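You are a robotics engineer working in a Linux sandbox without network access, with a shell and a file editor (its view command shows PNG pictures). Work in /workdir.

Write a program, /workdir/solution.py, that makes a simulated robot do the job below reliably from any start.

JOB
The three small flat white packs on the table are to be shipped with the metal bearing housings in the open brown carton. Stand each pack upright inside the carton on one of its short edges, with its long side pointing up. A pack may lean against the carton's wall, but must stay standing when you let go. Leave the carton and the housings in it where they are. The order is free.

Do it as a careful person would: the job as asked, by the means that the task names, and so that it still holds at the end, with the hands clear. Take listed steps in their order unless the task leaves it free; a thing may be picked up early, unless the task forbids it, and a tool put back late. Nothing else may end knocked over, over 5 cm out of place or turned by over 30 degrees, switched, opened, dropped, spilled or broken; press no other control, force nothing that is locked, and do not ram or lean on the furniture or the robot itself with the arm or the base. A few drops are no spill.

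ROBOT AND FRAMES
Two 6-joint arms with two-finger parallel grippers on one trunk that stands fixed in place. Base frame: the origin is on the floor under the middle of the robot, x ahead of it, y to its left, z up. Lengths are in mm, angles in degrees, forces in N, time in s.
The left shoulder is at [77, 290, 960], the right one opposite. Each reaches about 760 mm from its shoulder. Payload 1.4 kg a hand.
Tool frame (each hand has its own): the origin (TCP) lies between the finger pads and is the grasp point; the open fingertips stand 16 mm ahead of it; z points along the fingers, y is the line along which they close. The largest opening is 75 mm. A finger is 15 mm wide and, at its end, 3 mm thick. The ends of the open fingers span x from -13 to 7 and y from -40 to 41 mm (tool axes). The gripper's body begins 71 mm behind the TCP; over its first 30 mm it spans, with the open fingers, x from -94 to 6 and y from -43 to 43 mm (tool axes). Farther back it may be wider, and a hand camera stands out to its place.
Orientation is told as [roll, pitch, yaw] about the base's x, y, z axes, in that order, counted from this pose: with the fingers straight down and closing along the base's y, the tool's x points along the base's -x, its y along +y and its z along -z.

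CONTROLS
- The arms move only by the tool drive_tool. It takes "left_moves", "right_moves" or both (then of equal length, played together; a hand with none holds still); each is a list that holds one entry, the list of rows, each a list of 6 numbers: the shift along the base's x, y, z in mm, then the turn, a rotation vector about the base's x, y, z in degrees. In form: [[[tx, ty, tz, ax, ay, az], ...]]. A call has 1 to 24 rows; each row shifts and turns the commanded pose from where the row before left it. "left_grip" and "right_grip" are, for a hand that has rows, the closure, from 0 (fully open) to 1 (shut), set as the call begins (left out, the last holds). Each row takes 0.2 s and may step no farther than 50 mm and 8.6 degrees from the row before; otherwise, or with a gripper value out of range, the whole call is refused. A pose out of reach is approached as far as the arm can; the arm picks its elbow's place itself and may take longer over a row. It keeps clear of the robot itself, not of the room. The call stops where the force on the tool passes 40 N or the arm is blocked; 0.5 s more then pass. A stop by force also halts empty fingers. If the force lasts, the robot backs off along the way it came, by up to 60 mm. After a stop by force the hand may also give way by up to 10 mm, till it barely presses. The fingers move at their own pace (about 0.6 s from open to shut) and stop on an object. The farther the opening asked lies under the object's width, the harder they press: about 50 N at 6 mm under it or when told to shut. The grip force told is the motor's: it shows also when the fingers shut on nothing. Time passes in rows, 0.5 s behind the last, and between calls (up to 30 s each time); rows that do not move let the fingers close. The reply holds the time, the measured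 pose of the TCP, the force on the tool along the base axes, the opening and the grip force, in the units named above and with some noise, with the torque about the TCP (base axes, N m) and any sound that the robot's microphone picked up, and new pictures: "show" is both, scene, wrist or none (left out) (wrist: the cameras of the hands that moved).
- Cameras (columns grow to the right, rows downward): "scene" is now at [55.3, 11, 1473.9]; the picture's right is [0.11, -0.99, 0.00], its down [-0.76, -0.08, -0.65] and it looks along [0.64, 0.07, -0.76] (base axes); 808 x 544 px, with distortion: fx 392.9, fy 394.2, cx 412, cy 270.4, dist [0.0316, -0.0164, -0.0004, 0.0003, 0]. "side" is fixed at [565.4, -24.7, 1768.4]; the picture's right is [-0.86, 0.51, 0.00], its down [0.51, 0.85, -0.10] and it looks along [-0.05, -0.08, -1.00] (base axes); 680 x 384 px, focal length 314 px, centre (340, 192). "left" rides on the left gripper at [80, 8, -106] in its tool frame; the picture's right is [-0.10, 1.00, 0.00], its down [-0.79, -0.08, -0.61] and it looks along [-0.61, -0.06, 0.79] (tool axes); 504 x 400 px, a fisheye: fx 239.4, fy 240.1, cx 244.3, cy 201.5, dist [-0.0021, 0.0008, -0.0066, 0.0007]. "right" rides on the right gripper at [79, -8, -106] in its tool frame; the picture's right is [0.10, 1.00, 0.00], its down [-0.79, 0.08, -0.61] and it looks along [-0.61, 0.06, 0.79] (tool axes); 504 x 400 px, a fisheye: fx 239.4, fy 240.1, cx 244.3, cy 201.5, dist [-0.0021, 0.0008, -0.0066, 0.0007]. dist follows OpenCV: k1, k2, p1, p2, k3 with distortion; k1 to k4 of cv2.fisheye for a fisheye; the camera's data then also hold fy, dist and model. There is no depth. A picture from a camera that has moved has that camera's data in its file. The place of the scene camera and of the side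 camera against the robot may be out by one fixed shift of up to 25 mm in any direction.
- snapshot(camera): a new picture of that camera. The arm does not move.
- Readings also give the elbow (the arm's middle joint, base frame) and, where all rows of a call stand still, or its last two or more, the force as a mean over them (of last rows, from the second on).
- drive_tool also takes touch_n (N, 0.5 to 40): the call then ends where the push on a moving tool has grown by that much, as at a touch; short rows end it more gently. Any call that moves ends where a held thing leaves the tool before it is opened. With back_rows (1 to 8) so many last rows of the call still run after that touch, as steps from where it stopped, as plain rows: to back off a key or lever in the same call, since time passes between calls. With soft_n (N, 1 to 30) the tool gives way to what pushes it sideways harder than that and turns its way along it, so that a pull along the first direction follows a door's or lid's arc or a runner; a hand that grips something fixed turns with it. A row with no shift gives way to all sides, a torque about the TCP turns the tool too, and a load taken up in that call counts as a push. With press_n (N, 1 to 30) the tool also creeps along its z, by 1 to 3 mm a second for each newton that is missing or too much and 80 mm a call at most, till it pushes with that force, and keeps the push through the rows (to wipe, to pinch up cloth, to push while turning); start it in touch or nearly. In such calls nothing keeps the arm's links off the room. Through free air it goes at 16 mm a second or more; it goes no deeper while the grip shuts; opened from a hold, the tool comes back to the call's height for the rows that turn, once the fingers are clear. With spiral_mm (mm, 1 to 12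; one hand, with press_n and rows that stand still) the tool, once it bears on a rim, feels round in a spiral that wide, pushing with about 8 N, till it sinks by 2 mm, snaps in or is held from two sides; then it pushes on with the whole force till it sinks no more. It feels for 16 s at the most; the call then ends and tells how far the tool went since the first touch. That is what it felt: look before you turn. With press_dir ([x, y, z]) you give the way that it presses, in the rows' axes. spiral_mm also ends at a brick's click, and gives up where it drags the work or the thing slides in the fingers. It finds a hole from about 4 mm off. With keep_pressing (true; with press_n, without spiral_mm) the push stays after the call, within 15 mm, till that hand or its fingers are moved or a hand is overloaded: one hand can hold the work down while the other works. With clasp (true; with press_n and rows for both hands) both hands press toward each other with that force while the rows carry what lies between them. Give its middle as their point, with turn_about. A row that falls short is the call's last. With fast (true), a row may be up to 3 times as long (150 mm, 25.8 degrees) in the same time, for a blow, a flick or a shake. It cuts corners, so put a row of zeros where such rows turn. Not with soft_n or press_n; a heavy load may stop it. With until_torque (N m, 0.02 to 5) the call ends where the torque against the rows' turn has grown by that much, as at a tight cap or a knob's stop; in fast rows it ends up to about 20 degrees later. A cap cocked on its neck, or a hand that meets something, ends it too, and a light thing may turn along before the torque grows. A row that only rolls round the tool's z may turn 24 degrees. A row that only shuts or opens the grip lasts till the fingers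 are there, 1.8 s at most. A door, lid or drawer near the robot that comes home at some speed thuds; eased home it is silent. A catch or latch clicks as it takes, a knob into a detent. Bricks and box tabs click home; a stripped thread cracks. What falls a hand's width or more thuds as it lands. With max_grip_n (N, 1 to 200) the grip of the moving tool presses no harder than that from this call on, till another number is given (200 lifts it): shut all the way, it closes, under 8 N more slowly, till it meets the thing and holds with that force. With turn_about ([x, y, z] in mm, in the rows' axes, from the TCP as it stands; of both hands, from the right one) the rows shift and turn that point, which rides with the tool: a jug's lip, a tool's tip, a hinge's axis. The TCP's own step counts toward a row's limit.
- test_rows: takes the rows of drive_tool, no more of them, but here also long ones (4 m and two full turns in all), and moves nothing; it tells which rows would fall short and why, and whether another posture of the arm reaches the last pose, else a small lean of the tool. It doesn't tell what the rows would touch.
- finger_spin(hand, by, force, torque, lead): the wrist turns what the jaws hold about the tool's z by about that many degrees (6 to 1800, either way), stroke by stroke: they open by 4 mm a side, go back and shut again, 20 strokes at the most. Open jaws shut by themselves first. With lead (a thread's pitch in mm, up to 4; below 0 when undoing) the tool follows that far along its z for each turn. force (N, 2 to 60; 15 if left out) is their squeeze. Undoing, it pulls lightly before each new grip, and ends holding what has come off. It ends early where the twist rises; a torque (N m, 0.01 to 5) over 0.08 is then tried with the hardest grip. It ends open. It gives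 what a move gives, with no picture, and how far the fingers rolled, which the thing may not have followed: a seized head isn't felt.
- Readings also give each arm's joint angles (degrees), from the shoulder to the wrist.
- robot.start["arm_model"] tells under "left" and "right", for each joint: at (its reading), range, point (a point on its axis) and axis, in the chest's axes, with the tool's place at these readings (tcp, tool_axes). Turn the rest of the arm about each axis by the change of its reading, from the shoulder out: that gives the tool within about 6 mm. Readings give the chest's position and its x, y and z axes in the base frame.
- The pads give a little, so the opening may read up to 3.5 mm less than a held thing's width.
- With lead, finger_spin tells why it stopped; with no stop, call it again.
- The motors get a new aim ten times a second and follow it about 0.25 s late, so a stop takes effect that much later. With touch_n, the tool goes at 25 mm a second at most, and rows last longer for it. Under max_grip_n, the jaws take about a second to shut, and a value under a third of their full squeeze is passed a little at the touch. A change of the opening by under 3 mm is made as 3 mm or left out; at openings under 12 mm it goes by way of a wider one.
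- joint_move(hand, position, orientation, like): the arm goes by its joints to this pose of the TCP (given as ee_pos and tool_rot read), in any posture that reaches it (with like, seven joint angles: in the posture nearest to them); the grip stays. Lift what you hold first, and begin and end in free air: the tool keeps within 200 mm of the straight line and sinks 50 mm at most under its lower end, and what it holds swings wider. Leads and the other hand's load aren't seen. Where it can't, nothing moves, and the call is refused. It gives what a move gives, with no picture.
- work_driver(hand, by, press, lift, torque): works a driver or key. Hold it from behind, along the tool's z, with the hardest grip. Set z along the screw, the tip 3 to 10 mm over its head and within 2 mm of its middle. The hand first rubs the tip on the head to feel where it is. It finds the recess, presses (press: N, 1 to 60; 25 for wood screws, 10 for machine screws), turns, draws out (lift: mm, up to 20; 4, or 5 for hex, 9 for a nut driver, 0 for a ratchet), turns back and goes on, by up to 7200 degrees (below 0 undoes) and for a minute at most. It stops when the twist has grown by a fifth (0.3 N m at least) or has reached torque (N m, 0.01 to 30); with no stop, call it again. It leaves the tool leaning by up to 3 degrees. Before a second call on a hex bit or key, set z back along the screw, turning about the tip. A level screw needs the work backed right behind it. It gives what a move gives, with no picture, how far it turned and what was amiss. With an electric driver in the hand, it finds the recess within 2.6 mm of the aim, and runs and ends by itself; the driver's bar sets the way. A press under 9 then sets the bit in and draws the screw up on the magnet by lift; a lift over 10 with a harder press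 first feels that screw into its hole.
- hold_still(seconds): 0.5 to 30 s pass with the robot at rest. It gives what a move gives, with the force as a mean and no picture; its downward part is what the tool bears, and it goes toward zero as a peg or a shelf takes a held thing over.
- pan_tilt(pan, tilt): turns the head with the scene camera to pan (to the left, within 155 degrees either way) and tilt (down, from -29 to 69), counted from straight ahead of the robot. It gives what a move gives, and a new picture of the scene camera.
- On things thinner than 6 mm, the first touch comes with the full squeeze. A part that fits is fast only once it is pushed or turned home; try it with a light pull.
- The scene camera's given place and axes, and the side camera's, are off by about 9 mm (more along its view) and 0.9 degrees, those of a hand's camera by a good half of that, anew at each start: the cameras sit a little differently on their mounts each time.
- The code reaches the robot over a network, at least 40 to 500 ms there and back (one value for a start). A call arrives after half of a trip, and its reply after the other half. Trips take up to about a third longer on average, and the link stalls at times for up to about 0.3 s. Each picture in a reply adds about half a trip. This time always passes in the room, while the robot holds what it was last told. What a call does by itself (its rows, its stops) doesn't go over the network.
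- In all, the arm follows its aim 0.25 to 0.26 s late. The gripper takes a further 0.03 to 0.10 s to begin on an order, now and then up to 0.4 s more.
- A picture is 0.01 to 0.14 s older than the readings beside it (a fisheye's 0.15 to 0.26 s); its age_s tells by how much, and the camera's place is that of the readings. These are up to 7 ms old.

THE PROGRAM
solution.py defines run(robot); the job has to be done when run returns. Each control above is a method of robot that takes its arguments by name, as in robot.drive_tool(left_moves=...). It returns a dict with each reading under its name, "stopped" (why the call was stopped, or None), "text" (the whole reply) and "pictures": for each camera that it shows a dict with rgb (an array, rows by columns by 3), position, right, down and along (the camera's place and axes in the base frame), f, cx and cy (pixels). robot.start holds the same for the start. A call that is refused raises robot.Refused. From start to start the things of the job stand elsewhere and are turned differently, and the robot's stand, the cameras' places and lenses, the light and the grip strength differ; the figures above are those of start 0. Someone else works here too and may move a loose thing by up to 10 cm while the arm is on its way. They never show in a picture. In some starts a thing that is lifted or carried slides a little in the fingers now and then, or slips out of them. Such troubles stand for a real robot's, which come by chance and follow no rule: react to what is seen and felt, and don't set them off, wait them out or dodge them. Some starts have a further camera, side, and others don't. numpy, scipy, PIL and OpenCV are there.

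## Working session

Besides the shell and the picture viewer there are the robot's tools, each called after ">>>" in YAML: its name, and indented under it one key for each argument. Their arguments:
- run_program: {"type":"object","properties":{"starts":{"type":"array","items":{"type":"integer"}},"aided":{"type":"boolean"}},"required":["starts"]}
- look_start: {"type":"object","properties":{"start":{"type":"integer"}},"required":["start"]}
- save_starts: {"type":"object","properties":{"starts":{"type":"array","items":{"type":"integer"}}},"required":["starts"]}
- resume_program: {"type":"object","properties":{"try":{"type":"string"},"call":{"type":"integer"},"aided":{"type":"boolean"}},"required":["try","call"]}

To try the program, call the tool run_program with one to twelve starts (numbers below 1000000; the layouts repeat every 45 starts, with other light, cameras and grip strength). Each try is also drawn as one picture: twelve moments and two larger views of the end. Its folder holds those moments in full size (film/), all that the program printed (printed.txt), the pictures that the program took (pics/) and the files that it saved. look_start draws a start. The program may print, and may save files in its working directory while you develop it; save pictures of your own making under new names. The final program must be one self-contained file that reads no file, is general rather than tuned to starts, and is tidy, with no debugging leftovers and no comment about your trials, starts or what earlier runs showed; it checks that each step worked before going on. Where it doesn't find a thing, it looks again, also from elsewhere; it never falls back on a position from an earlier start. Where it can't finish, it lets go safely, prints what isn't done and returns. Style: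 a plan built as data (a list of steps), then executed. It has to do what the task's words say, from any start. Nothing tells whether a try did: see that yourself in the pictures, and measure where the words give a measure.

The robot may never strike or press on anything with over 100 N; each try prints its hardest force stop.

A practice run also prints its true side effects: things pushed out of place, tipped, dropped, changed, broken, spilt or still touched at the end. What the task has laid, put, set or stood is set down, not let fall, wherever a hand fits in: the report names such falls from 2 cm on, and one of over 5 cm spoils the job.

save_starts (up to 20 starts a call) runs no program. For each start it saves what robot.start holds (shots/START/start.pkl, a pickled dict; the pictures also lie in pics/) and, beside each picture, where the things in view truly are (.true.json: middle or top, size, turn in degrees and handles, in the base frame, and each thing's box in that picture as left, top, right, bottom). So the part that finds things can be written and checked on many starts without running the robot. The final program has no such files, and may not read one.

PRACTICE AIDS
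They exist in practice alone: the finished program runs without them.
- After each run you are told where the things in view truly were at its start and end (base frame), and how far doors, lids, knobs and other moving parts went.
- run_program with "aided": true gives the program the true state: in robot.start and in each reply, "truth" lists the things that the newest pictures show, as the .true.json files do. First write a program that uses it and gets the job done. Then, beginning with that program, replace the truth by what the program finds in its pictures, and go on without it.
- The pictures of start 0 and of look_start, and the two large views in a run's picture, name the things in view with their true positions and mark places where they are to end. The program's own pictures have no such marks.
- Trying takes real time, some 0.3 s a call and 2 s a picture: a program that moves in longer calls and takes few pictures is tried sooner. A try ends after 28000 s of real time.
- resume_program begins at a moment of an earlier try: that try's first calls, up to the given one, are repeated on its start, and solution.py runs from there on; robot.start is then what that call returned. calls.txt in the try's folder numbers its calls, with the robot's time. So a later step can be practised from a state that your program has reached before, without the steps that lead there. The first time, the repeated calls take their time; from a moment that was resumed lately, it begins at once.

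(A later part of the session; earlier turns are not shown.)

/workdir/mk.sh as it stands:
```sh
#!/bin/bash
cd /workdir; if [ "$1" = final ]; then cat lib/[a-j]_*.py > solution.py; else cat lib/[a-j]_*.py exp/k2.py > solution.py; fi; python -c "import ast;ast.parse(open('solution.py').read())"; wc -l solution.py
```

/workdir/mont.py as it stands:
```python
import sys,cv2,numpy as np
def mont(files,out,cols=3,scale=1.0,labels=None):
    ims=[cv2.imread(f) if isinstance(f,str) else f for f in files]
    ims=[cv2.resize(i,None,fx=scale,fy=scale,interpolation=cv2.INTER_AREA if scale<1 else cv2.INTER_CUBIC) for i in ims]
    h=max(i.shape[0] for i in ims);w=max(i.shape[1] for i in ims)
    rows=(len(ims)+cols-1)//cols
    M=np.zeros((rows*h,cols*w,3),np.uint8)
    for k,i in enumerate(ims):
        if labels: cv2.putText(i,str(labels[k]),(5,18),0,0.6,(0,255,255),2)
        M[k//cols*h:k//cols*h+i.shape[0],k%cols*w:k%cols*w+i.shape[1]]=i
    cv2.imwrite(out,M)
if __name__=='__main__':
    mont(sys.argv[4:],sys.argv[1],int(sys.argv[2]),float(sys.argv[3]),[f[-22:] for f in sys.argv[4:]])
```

```bash
cd /workdir && cat lib/i_*
```

```text
# ----------------------------------------------------------------------------- the steps of the job

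PACKS = 3
LIGHT_GRIP, FIRM_GRIP = 5.0, 9.0         # N; in the light one a pack can turn between the pads
UPRIGHT = 13.0                           # the farthest that an upright pack's top is off the wall
HOME = {hand: shift([260, 450 * side, 1000]) @ DOWN for hand, side in SIDE.items()}


class Job:
    """What is known of the table, and the steps that work on it. A step raises Trouble unless it has worked."""

    def __init__(self, robot):
        self.belief = Belief()
        self.head = Head(robot, self.belief)
        self.arms = {hand: Arm(robot, hand, self.belief) for hand in SIDE}
        self.lying = {}                  # poses of the packs on the table, by number
        self.standing = []               # the slots in which packs have been stood
        self.housings = []
        self.mistakes = []               # what looked like a pack from afar, and not from near
        self.rolls = []
        self.table = None
        self.press = []                  # blocks that cover the press at the back of the table

    @property
    def carton(self):
        return carton_pose(self.belief)

    def loose_things(self, *but):
        packs = [pack_block(pack) for number, pack in self.lying.items() if number not in but]
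        return packs + [Block(on_table(*middle, 0, 24), 24 * Z, radius) for middle, radius in self.rolls]

    def beside_carton(self, *but):
        return self.loose_things(*but) + self.press

    def blocks(self, *but):
        return self.beside_carton(*but) + ([] if self.table is None else [carton_block(self.carton)])

    def loaded(self):
        """The arm that holds a pack, if any."""
        return next((arm for arm in self.arms.values() if arm.held is not None), None)

    def upright(self):
        return sum(slot.checked for slot in self.standing)

    def hide_carton(self, view):
        view.hide(carry(carton_middle(self.carton), filled(box_corners(CARTON / 2))), 2)

    # ---- moving about

    def travel(self, arm, goal):
        for _ in range(2):
            arm.way_out = []
            arm.swing(*plan_travel(arm, goal, self.blocks() + [TABLE_BLOCK], self.table))
            if distance(arm.tool(), goal) < 20:
                arm.settle(goal, within=6)
                return
            arm.anchor()
        arm.fail("did not get where it should", goal)

    def back_out(self, arm):
        way, arm.way_out = arm.way_out, []
        if way:
            arm.glide(*way)

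    def park(self, arm):
        self.back_out(arm)
        if arm.held is None and distance(arm.tool(), HOME[arm.hand]) > 60:
            self.travel(arm, HOME[arm.hand])

    def make_way(self, arm):
        self.park(self.arms[OTHER[arm.hand]])

    # ---- looking

    def missing(self):
        """How many packs are neither standing, nor held, nor surely seen on the table."""
        known = [slot for slot in self.standing if slot.found] + [p for p in self.lying.values() if not self.doubts(p)]
        return PACKS - len(known) - bool(self.loaded())

    def note_packs(self, view):
        """Adds the packs that a picture shows on the table, and keeps the likeliest."""
        self.hide_carton(view)
        cards, wanted = list(self.lying.values()), self.missing() + sum(not self.doubts(p) for p in self.lying.values())
        for card in find_cards(view):
            if within_reach(place(card)) and all(distance(card, other) > 45 for other in cards):
                cards.append(card)
        self.lying = dict(enumerate(sorted(cards, key=self.doubts)[:wanted]))

    def survey(self):
        """Finds the carton, the packs and what else is on the table, with the head turned several ways if need be."""
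        for arm in self.arms.values():
            self.park(arm)
        if self.loaded():
            self.belief.loosen("carton", [30, 30, 8])
            self.measure_carton(self.loaded(), 110)
            return
        self.lying, view = {}, None
        for gaze in ((), (0, 55), (-25, 52), (25, 52), (0, 42)):
            picture = self.head.look(*gaze)
            if self.place_carton(picture):
                view = picture
                self.note_packs(view)
                if not self.missing():
                    break
        if view is None:
            raise Trouble("the carton is not to be seen")
        self.rolls = find_rolls(view)
        if not self.standing:
            self.table = Table(view, self.footprints())
            self.press = press_blocks(self.table.press_face(self.footprints())) or self.press

    def footprints(self):
        blocks = self.loose_things() + [carton_block(self.carton)]
        return np.vstack([carry(block.pose, box_corners(block.half + block.rounding / 2)) for block in blocks])

    def search_table(self):
        """Looks around the carton with the hands' cameras for packs that the head has not seen."""
        for x, y in ((130, 90), (130, -90), (-60, 220), (-60, -220)):
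            if not self.missing() or self.loaded():
                return
            points = place(self.carton) + vector(*np.mgrid[x - 60:x + 61:30, y - 90:y + 91:30].reshape(2, -1), PACK[2])
            arm = self.arms["left" if points[:, 1].mean() > 0 else "right"]
            self.make_way(arm)
            arm.open_to(75)
            self.travel(arm, plan_view(arm, self.carton, points, self.blocks()))
            self.note_packs(arm.look())

    def doubts(self, card):
        """How many reasons there are to think that a white patch is no pack."""
        return sum(distance(card, other) < 35 for other in self.mistakes) + (distance(card, self.carton) > 450)

    def place_carton(self, view):
        if "carton" in self.belief.slots and see_carton(self.head, view):
            return True
        carton = find_carton(view)
        if carton is None:
            return False
        known = heading(self.carton) if "carton" in self.belief.slots else 0.0
        self.belief.start("carton", [*place(carton)[:2], known + (heading(carton) - known + 90) % 180 - 90], [30, 30, 5])
        see_carton(self.head, view, 14)
        return True

    def measure_carton(self, arm, radius):
        """Measures the carton from two places, and returns the poses from which it has looked."""
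        outline = carry(carton_middle(self.carton), filled(box_corners(CARTON / 2)[1::2], 3))
        seen, tried = 0, []
        while seen < 2 and len(tried) < 5:
            blocks = [carton_block(shift(25 * Z) @ self.carton), *self.press]
            tried.append(plan_view(arm, self.carton, outline, blocks, tried))
            self.travel(arm, tried[-1])
            seen += see_carton(arm, arm.look(), 25 if seen else radius) > 0
        if not seen:
            raise Trouble(f"the {arm.hand} hand's camera does not find the carton")
        return tried

    def orient(self, arm):
        """Learns from the carton how far the arm is from its readings, and where the housings lie."""
        if arm.oriented:
            return
        self.make_way(arm)
        arm.knows_tips = see_fingertips(arm)
        tried = self.measure_carton(arm, 70)
        arm.oriented = True
        floor = carry(self.carton, vector(*np.mgrid[-95:96:19, -55:56:22].reshape(2, -1), PLATE))
        if not len(self.housings):
            self.housings = find_housings(self.look_into_carton(arm, floor, tried), self.carton)

    def look_into_carton(self, arm, points, away_from=(), facing=Z):
        self.travel(arm, plan_view(arm, self.carton, points, self.blocks(), away_from, facing))
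        view = arm.look()
        self.sight_carton(arm, view)
        return view

    def sight_carton(self, arm, view):
        """Measures the carton, searching farther and farther for it, and tells whether it is seen."""
        if see_carton(arm, view) or see_carton(arm, view, 20):
            return True
        self.belief.loosen("carton", [15, 15, 4])
        return see_carton(arm, view, 50) > 0

    def sight_pack(self, arm, number, radius):
        """Measures a lying pack from the hand's camera; it has to be within `radius` of where it is expected."""
        view = arm.look()
        self.hide_carton(view)
        if not see_pack(arm, view, radius):
            self.mistakes.append(self.lying[number])
            arm.fail("does not see the pack where it was")
        self.lying[number] = pack_pose(self.belief)
        return self.lying[number]

    def approach(self, arm, number, hover):
        """Goes to a pose over a pack, and measures the pack and, if need be, the fingertips."""
        self.travel(arm, hover)
        self.belief.start("pack", [*place(self.lying[number])[:2], heading(self.lying[number])], [12, 12, 6])
        pack = self.sight_pack(arm, number, 110)
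        arm.knows_tips = arm.knows_tips or see_fingertips(arm)
        return pack

    def sight_held(self, arm):
        """Measures the carton and, if it hangs in view, the pack in the fingers."""
        view = arm.look()
        if swing_of(arm.held) < 20:
            held = see_held(arm, view)
            if held is None:
                raise Trouble("the pack does not hang in the fingers as it should")
            arm.held = held
        if not self.sight_carton(arm, view):
            arm.fail("does not see the carton where it was")

    def line_up(self, arm, pose_of):
        """Goes to a pose that depends on where the carton and the held pack are, and measures both from there."""
        for _ in range(3):
            self.travel(arm, pose_of())
            self.sight_held(arm)
            if distance(arm.tool(), pose_of()) < 12:
                return
        arm.fail("cannot line up with the carton")

    def sight_standing(self, arm, slot):
        """Measures a pack in the carton, from up to three places."""
        arm.open_to(75)
        arm.look()
        tried, slot.found = [], False
        while len(tried) < 3:
            pack = standing_pose(self.carton, slot)
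            view = self.look_into_carton(arm, carry(pack, box_corners([15, 30, 8]) + [-20, 0, 0]), tried, pack[:3, 2])
            seen = see_standing(view, self.carton, slot)
            if seen:
                slot.along, slot.out, slot.found = slot.along + seen[0], seen[1], True
                return
            tried.append(arm.tool())
        raise Trouble("no pack is seen standing where it was put")

    # ---- handling

    def drag(self, taker, number):
        """Draws a pack over the table to where an arm can grip it."""
        plan = plan_drag(taker, self.pressers(taker), self.lying[number], self.blocks(number), self.table)
        if not plan:
            raise Trouble("there is no way to draw the pack nearer")
        arm = plan.arm
        self.make_way(arm)
        arm.open_to(75)
        goal = place(self.lying[number]) + plan.move
        expected = self.lying[number]
        pack = self.approach(arm, number, drag_way(arm, expected, plan.move, plan.press)[0])
        if distance(pack, expected) > 30:
            raise Trouble("the pack has been moved")
        arm.open_to(0)
        way = drag_way(arm, pack, goal - place(pack), plan.press)
        arm.way_out = [way[0]]
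        for up in (22, 3):
            arm.glide(shift(up * Z) @ way[1])
            arm.settle(shift(up * Z) @ way[1], 2)
        depth = np.clip(0.6 * plan.press.tilt - 2, 12, 27)
        pressing = shift(-depth * (Z + 0.6 * way[1][:3, 2] * [1, 1, 0])) @ way[1:-1]
        arm.glide(pressing[0], pace=0.1)
        arm.way_out = [way[-1]]
        arm.glide(*pressing[1:], pace=0.14)
        self.lying[number] = shift(goal - place(pack)) @ pack
        self.back_out(arm)
        arm.open_to(75)
        self.belief.start("pack", [*place(self.lying[number])[:2], heading(pack)], [12, 12, 6])
        self.sight_pack(arm, number, 45)

    def pressers(self, taker):
        return taker, self.arms[OTHER[taker.hand]]

    def grip(self, arm, number):
        """Takes a pack across its width, near one end, and lifts it."""
        self.make_way(arm)
        arm.open_to(75)
        for attempt in range(4):
            plan = plan_grip(arm, self.lying[number], self.blocks(number))
            if not plan:
                arm.fail("has no way to grip the pack")
            hover = grip_way(self.lying[number], plan)[0]
            if attempt and row_share(step_between(arm.tool(), hover)) < 1.0:
                break
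            self.approach(arm, number, hover)
        arm.way_out = [hover]
        arm.open_to(TAKE)
        for stage in (1, 2):
            pose = grip_way(self.lying[number], plan)[stage]
            arm.glide(pose)
            arm.settle(pose, 3)
            self.sight_pack(arm, number, 20)
        pack = self.lying[number]
        pose = grip_way(pack, plan)[-1]
        arm.glide(shift(1.5 * Z) @ pose, pace=0.25)
        if arm.settle(pose) > 5:
            arm.fail("does not get down to the pack", pose)
        arm.squeeze = LIGHT_GRIP
        arm.drive([], rest=8, grip=1)
        if abs(arm.opening - PACK[1]) > 4:
            arm.open_to(TAKE)
            arm.fail("missed the pack")
        held = inv(arm.tool()) @ pack @ turn(Z, plan.end)
        arm.held, arm.squeeze = put(held_at(swing_of(held)), np.eye(4), shift(place(held) * [1, 0, 1])), FIRM_GRIP
        del self.lying[number]
        arm.way_out = [shift(30 * Z) @ pose]
        self.back_out(arm)

    def lay_down(self, arm, taker, number):
        """Lays the held pack on the table where an arm can grip it well."""
        tilt = min(90 - swing_of(arm.held), 48)
        plan = plan_handover(arm, tilt, taker, self.blocks(), self.table)
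        if not plan:
            raise Trouble("there is no place to lay the pack down")
        way = lay_way(arm.held, plan.pack, tilt)
        self.travel(arm, way[0])
        arm.way_out, arm.squeeze = way[:1], LIGHT_GRIP
        arm.glide(*way[1:], pace=0.25)
        if arm.settle(way[-1], 2) > 10:
            arm.fail("cannot get the pack down to the table")
        arm.open_to(75)
        self.lying[number] = plan.pack
        arm.way_out = grip_way(plan.pack, types.SimpleNamespace(end=0, lean=0, tilt=tilt))[2::-1]
        self.back_out(arm)

    def pivot(self, arm, swing):
        """Turns the held pack between the pads, against the carton's outside, till it hangs as the slot needs."""
        aim = swing - 4
        for _ in range(3):
            if swing_of(arm.held) < swing + 3:
                return
            plan = plan_pivot(arm, self.carton, arm.held, aim, self.beside_carton(), self.table)
            if not plan:
                raise Trouble("there is no place to turn the pack upright")
            self.line_up(arm, lambda: pivot_way(self.carton, arm.held, aim, plan)[-1])
            way = pivot_way(self.carton, arm.held, aim, plan)
            self.travel(arm, way[0])
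            arm.way_out, arm.squeeze = way[-2:], LIGHT_GRIP
            for poses in (way[1:3], way[3:5], way[5:7]):
                arm.glide(*poses, pace=0.4)
                arm.settle(poses[-1], 3)
            arm.held, arm.squeeze = swung(arm.held, swing_of(arm.held) - aim), FIRM_GRIP
            self.back_out(arm)
            self.sight_held(arm)
        arm.fail("cannot turn the pack between its pads")

    def lower(self, arm, slot):
        """Lets the pack down along the wall into the gap beside the housings, and lets go once it is down."""
        self.line_up(arm, lambda: slot_way(arm, self.carton, slot, arm.held)[0])
        if swing_of(arm.held) > slot_swing(slot) + 5:
            raise Trouble("the pack has turned in the fingers")
        way = slot_way(arm, self.carton, slot, arm.held)
        arm.settle(way[0], 3)
        arm.way_out = way[2::-1]
        arm.glide(*way[1:4], pace=0.4)
        if arm.settle(way[3], 2) > 7:
            arm.fail("is held up on its way into the carton")
        see_carton(arm, arm.look())
        arm.held, arm.squeeze = swung(arm.held, min(swing_of(arm.held) - slot_swing(slot), 0)), LIGHT_GRIP
        way = slot_way(arm, self.carton, slot, arm.held)
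        arm.way_out = way[3::-1]
        for pose, tries, leeway in zip(way[4:8], (2, 2, 2, 1), (6, 6, 6, 10)):
            arm.glide(pose, pace=0.2)
            arm.settle(pose, 1.5, tries)
            if place(arm.tool())[2] - place(pose)[2] > leeway:
                arm.fail("cannot get the pack down to the carton's floor")
        arm.open_to(LET_GO)
        slot.out, slot.found, slot.checked = 4.0, True, False
        self.standing.append(slot)
        arm.way_out = [way[1], way[0]]
        arm.glide(way[8], pace=0.15)
        self.back_out(arm)

    def push_upright(self, arm, slot):
        """Pushes the top of a pack that leans inward back toward the wall."""
        plan = plan_push(arm, self.carton, slot, self.press)
        if not plan:
            raise Trouble("there is no way to push the pack upright")
        self.travel(arm, push_way(self.carton, slot, plan)[0])
        see_carton(arm, arm.look())
        arm.open_to(0)
        way = push_way(self.carton, slot, plan)
        arm.way_out = [way[5], way[0]]
        for pose in way[1:5]:
            arm.glide(pose, pace=0.25)
            arm.settle(pose, 2, 2)
        self.back_out(arm)

    def check(self, slot):
        """Makes sure that a pack stands upright in its slot."""
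        arm, slot.checked = self.arms[slot.hand], False
        self.make_way(arm)
        self.sight_standing(arm, slot)
        for _ in range(2):
            if slot.out > UPRIGHT:
                self.push_upright(arm, slot)
                self.sight_standing(arm, slot)
        if slot.out > UPRIGHT:
            raise Trouble("the pack does not stay upright")
        slot.checked = True

    def confirm_slot(self, slot):
        if not slots_fit(self.arms, self.carton, choices(**{name: [value] for name, value in vars(slot).items()
                                                             if name != "cost"}), self.standing_poses()).all():
            raise Trouble("a pack stands too near the place that was meant for the next one")

    def standing_poses(self):
        return [standing_pose(self.carton, slot, slot.out) for slot in self.standing]
```

```bash
cd /workdir && cat lib/j_*; cat exp/drop.py; cat ed.py dev.py
```

```text
# ----------------------------------------------------------------------------- the plan

Step = collections.namedtuple("Step", "what action arguments")
HANDOVER, NO_WAY = 22.0, 100.0           # costs
IN_HAND = PACKS                          # the number of a pack that is held while the plan is made
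ROUNDS = 14


def grip_step(job, arm, number):
    return Step(f"grip the pack with the {arm.hand} hand", job.grip, (arm, number))


def handover_steps(job, giver, taker, number):
    return [Step(f"lay the pack down for the {taker.hand} hand", job.lay_down, (giver, taker, number)),
            grip_step(job, taker, number)]


def check_step(job, slot):
    return Step("check that the pack stands", job.check, (slot,))


def routes(job, number, gone):
    """For each hand, what it costs to get a pack well into it once the packs `gone` are away, and the steps."""
    if number == IN_HAND:
        arm = job.loaded()
        found = {hand: (HANDOVER, handover_steps(job, arm, taker, number)) for hand, taker in job.arms.items()}
        if swing_of(arm.held) < 0 or plan_pivot(arm, job.carton, arm.held, -20, job.beside_carton(), job.table):
            found[arm.hand] = (0.0, [])
        return found
    found, pack, blocks = {hand: [] for hand in SIDE}, job.lying[number], job.blocks(number, *gone)
    for hand, arm in job.arms.items():
        grip, steps = plan_grip(arm, pack, blocks), [grip_step(job, arm, number)]
        cost = grip.cost if grip else NO_WAY
        drag = cost > 9 and plan_drag(arm, job.pressers(arm), pack, blocks, job.table)
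        if drag and drag.cost < cost:
            cost, grip, steps = drag.cost, drag.grip, [Step("draw the pack nearer", job.drag, (arm, number))] + steps
        for taker in job.arms.values():
            if taker is arm and grip and grip.tilt >= LEAST_TILT:
                found[hand].append((cost, steps))
            else:
                found[taker.hand].append((cost + HANDOVER * (taker is not arm),
                                          steps + handover_steps(job, arm, taker, number)))
    return {hand: min(ways, key=lambda way: way[0]) for hand, ways in found.items()}


def open_slots(job):
    """The places at which either hand can still stand a pack; tight ones cost more."""
    left, right = (vars(find_slots(arm, job.carton, job.press)) for arm in job.arms.values())
    slots = Choices(**{name: np.concatenate([left[name], right[name]]) for name in left})
    slots.cost = slots.cost + (20 - slot_gap(slots, job.housings)) ** 2 + 2 * (slots.wall % 2 == 0)
    return slots[slots_fit(job.arms, job.carton, slots, job.standing_poses()).all(0)]


def plan_looking(job):
    survey = Step("survey the table", job.survey, ())
    orient = [Step(f"orient the {hand} arm", job.orient, (arm,)) for hand, arm in job.arms.items() if not arm.oriented]
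    return [survey, *orient, *([survey] if orient else []), Step("look for hidden packs", job.search_table, ())]


def plan_packing(job):
    """The steps that stand the packs which are left, in the order and at the places that are easiest."""
    first = (IN_HAND,) if job.loaded() else ()
    if not first and not job.lying:
        return [check_step(job, slot) for slot in job.standing]
    route = functools.cache(lambda number, gone: routes(job, number, gone))
    orders = {order: [route(number, frozenset(order[:n])) for n, number in enumerate(order)]
              for order in (first + rest for rest in itertools.permutations(job.lying))}
    slots = open_slots(job)
    order, slots = assign(slots, slots_fit(job.arms, job.carton, slots, standing_pose(job.carton, slots)),
                          {order: [[way[hand][0] for hand in SIDE] for way in ways] for order, ways in orders.items()})
    if not order:
        raise Trouble("there is no place left in the carton that a hand can reach")
    plan = []
    for way, slot in zip(orders[order], slots):
        arm = job.arms[slot.hand]
        plan += [Step("confirm that the next place is free", job.confirm_slot, (slot,)), *way[slot.hand][1],
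                 Step("turn the pack upright", job.pivot, (arm, slot_swing(slot))),
                 Step("stand the pack in the carton", job.lower, (arm, slot)), check_step(job, slot)]
    return plan + [check_step(job, slot) for slot in job.standing + slots[:-1]]


def plan_closing(job):
    """Lays down a pack that is still held, and takes both hands clear."""
    arm = job.loaded()
    plan = [Step("back out", job.back_out, (arm,)), Step("lay the pack down", job.lay_down, (arm, arm, IN_HAND))]
    return (plan if arm else []) + [Step(f"park the {hand} arm", job.park, (arm,)) for hand, arm in job.arms.items()]


def execute(plan):
    for step in plan:
        print(step.what)
        step.action(*step.arguments)


def attempt(job, *planners):
    """Makes and executes the plans in turn, and tells whether all their steps have worked."""
    try:
        for planner in planners:
            execute(planner(job))
    except (Trouble, ValueError, IndexError, cv2.error) as trouble:
        print("trouble:", trouble)
        return False
    return True


def run(robot):
    job = Job(robot)
    for _ in range(ROUNDS):
        if attempt(job, plan_looking, plan_packing) and job.upright() >= PACKS:
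            break
    for _ in range(3):
        if attempt(job, plan_closing):
            break
    if job.upright() < PACKS:
        print(f"not done: {PACKS - job.upright()} of the {PACKS} packs could not be seen standing upright in the carton")

class Dropped(Exception): pass
FUSE=[None,None]
_drive=Arm.drive
def drive(s,aims,pace=1.0,rest=1,grip=None):
    if s.held is not None and FUSE[0]==STEP[0] and len(aims):
        last=s.aim; fine=[]
        for a in aims:
            st=step_between(last,a); c=max(1,math.ceil(row_share(st)/pace)); fine+=[stepped(last,st*(i+1)/c) for i in range(c)]; last=a
        if len(fine)>=FUSE[1]:
            _drive(s,fine[:max(FUSE[1],1)],pace,1); FUSE[0]=None; P=s.tool()@s.held
            print('Q drop',STEP[0],'at',place(inv(JOB[0].carton)@P),'swing',round(swing_of(s.held))); s.held=None; s.squeeze=200; _drive(s,[],rest=3,grip=1-57/75); raise Dropped(P)
        FUSE[1]-=len(fine)
    _drive(s,aims,pace,rest,grip)
Arm.drive=drive
def _run(robot):
    job=Job(robot); execute(plan_looking(job)); rng=np.random.default_rng(int(abs(robot.start['left_ee_pos'][0]*10+robot.start['left_contact_force'][0]*1000))); D=[]
    try:
      plan=plan_packing(job); fuses=[('lower',int(rng.integers(2,20))),('pivot',int(rng.integers(5,60))),('lower',int(rng.integers(4,26)))]
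      groups=[]
      for st in plan:
          if st.action==job.confirm_slot: groups.append([])
          elif st.action!=job.check: groups[-1].append(st)
      for g,f in zip(groups,fuses):
        FUSE[:]=f
        try: execute(g)
        except Trouble as e: print('Q trouble',e); break
        except Dropped as e:
            P=e.args[0]; arm=g[-1].arguments[0]; job.back_out(arm); arm.open_to(75); arm.look()
            ps=[t for t in robot.shot['truth'] if t['name']=='blister pack']; inside=(abs(place(inv(job.carton)@P)[:2])<CARTON[:2]/2).all()
            pts=carry(job.carton,vector(*np.mgrid[-95:96:19,-55:56:22].reshape(2,-1),30)) if inside else place(P)*[1,1,0]+vector(*np.mgrid[-50:51:25,-50:51:25].reshape(2,-1),TABLE+16)
            tried=[]; V=[]
            for i in range(3):
                v=job.look_into_carton(arm,pts,tried); tried.append(arm.tool()); V.append(dict(entry(arm,'d')))
            job.park(arm); job.head.look(); V.append(dict(entry(job.head,'d'))); D.append(V)
            ps={tuple(t['centre']):t for v in V for t in v['truth'] if t['name']=='blister pack'}
            t=min(ps.values(),key=lambda t:np.linalg.norm(np.array(t['centre'])[:2]-place(P)[:2])); print('Q   lands',place(inv(true_carton(robot))@shift(t['centre'])).round(),{k:v for k,v in t.items() if k not in('name','centre','box','size')})
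    finally: pickle.dump(D,open('drops.pkl','wb')); LOG[:]=LOG[-3:]
def sub(path,*pairs):
    s=open(path).read()
    for a,b in pairs:
        assert s.count(a)==1,(path,a,s.count(a))
        s=s.replace(a,b)
    open(path,'w').write(s)
def between(path,a,b,new):
    s=open(path).read(); i=s.index(a); k=len(s) if b is None else s.index(b,i)
    open(path,'w').write(s[:i]+new+s[k:])
import glob,pickle,sys
for f in sorted(glob.glob('/workdir/lib/[a-j]_*.py')): exec(open(f).read())
from mont import mont
np.set_printoptions(precision=1,suppress=True,linewidth=200)
def read_pose(r,h):
    P=shift(r[h+'_ee_pos']); P[:3,:3]=Rotation.from_euler('xyz',r[h+'_tool_rot'],degrees=True).as_matrix(); return P@DOWN
def canvas(view,g=0.7,k=2):
    im=(255*(view.rgb[...,::-1]/255.)**g).astype(np.uint8)
    im[view.clear==0]//=2
    return cv2.resize(im,None,fx=k,fy=k,interpolation=cv2.INTER_CUBIC)
def dots(im,uv,col=(0,255,0),k=2,r=1):
    for u in uv.reshape(-1,2):
        if abs(u).max()<5000: cv2.circle(im,tuple(int(round(((x+.5)*k-.5)*8)) for x in u),r*8,col,-1,cv2.LINE_AA,3)
```

```bash
cd /workdir && ./mk.sh
```

```text
1897 solution.py
```

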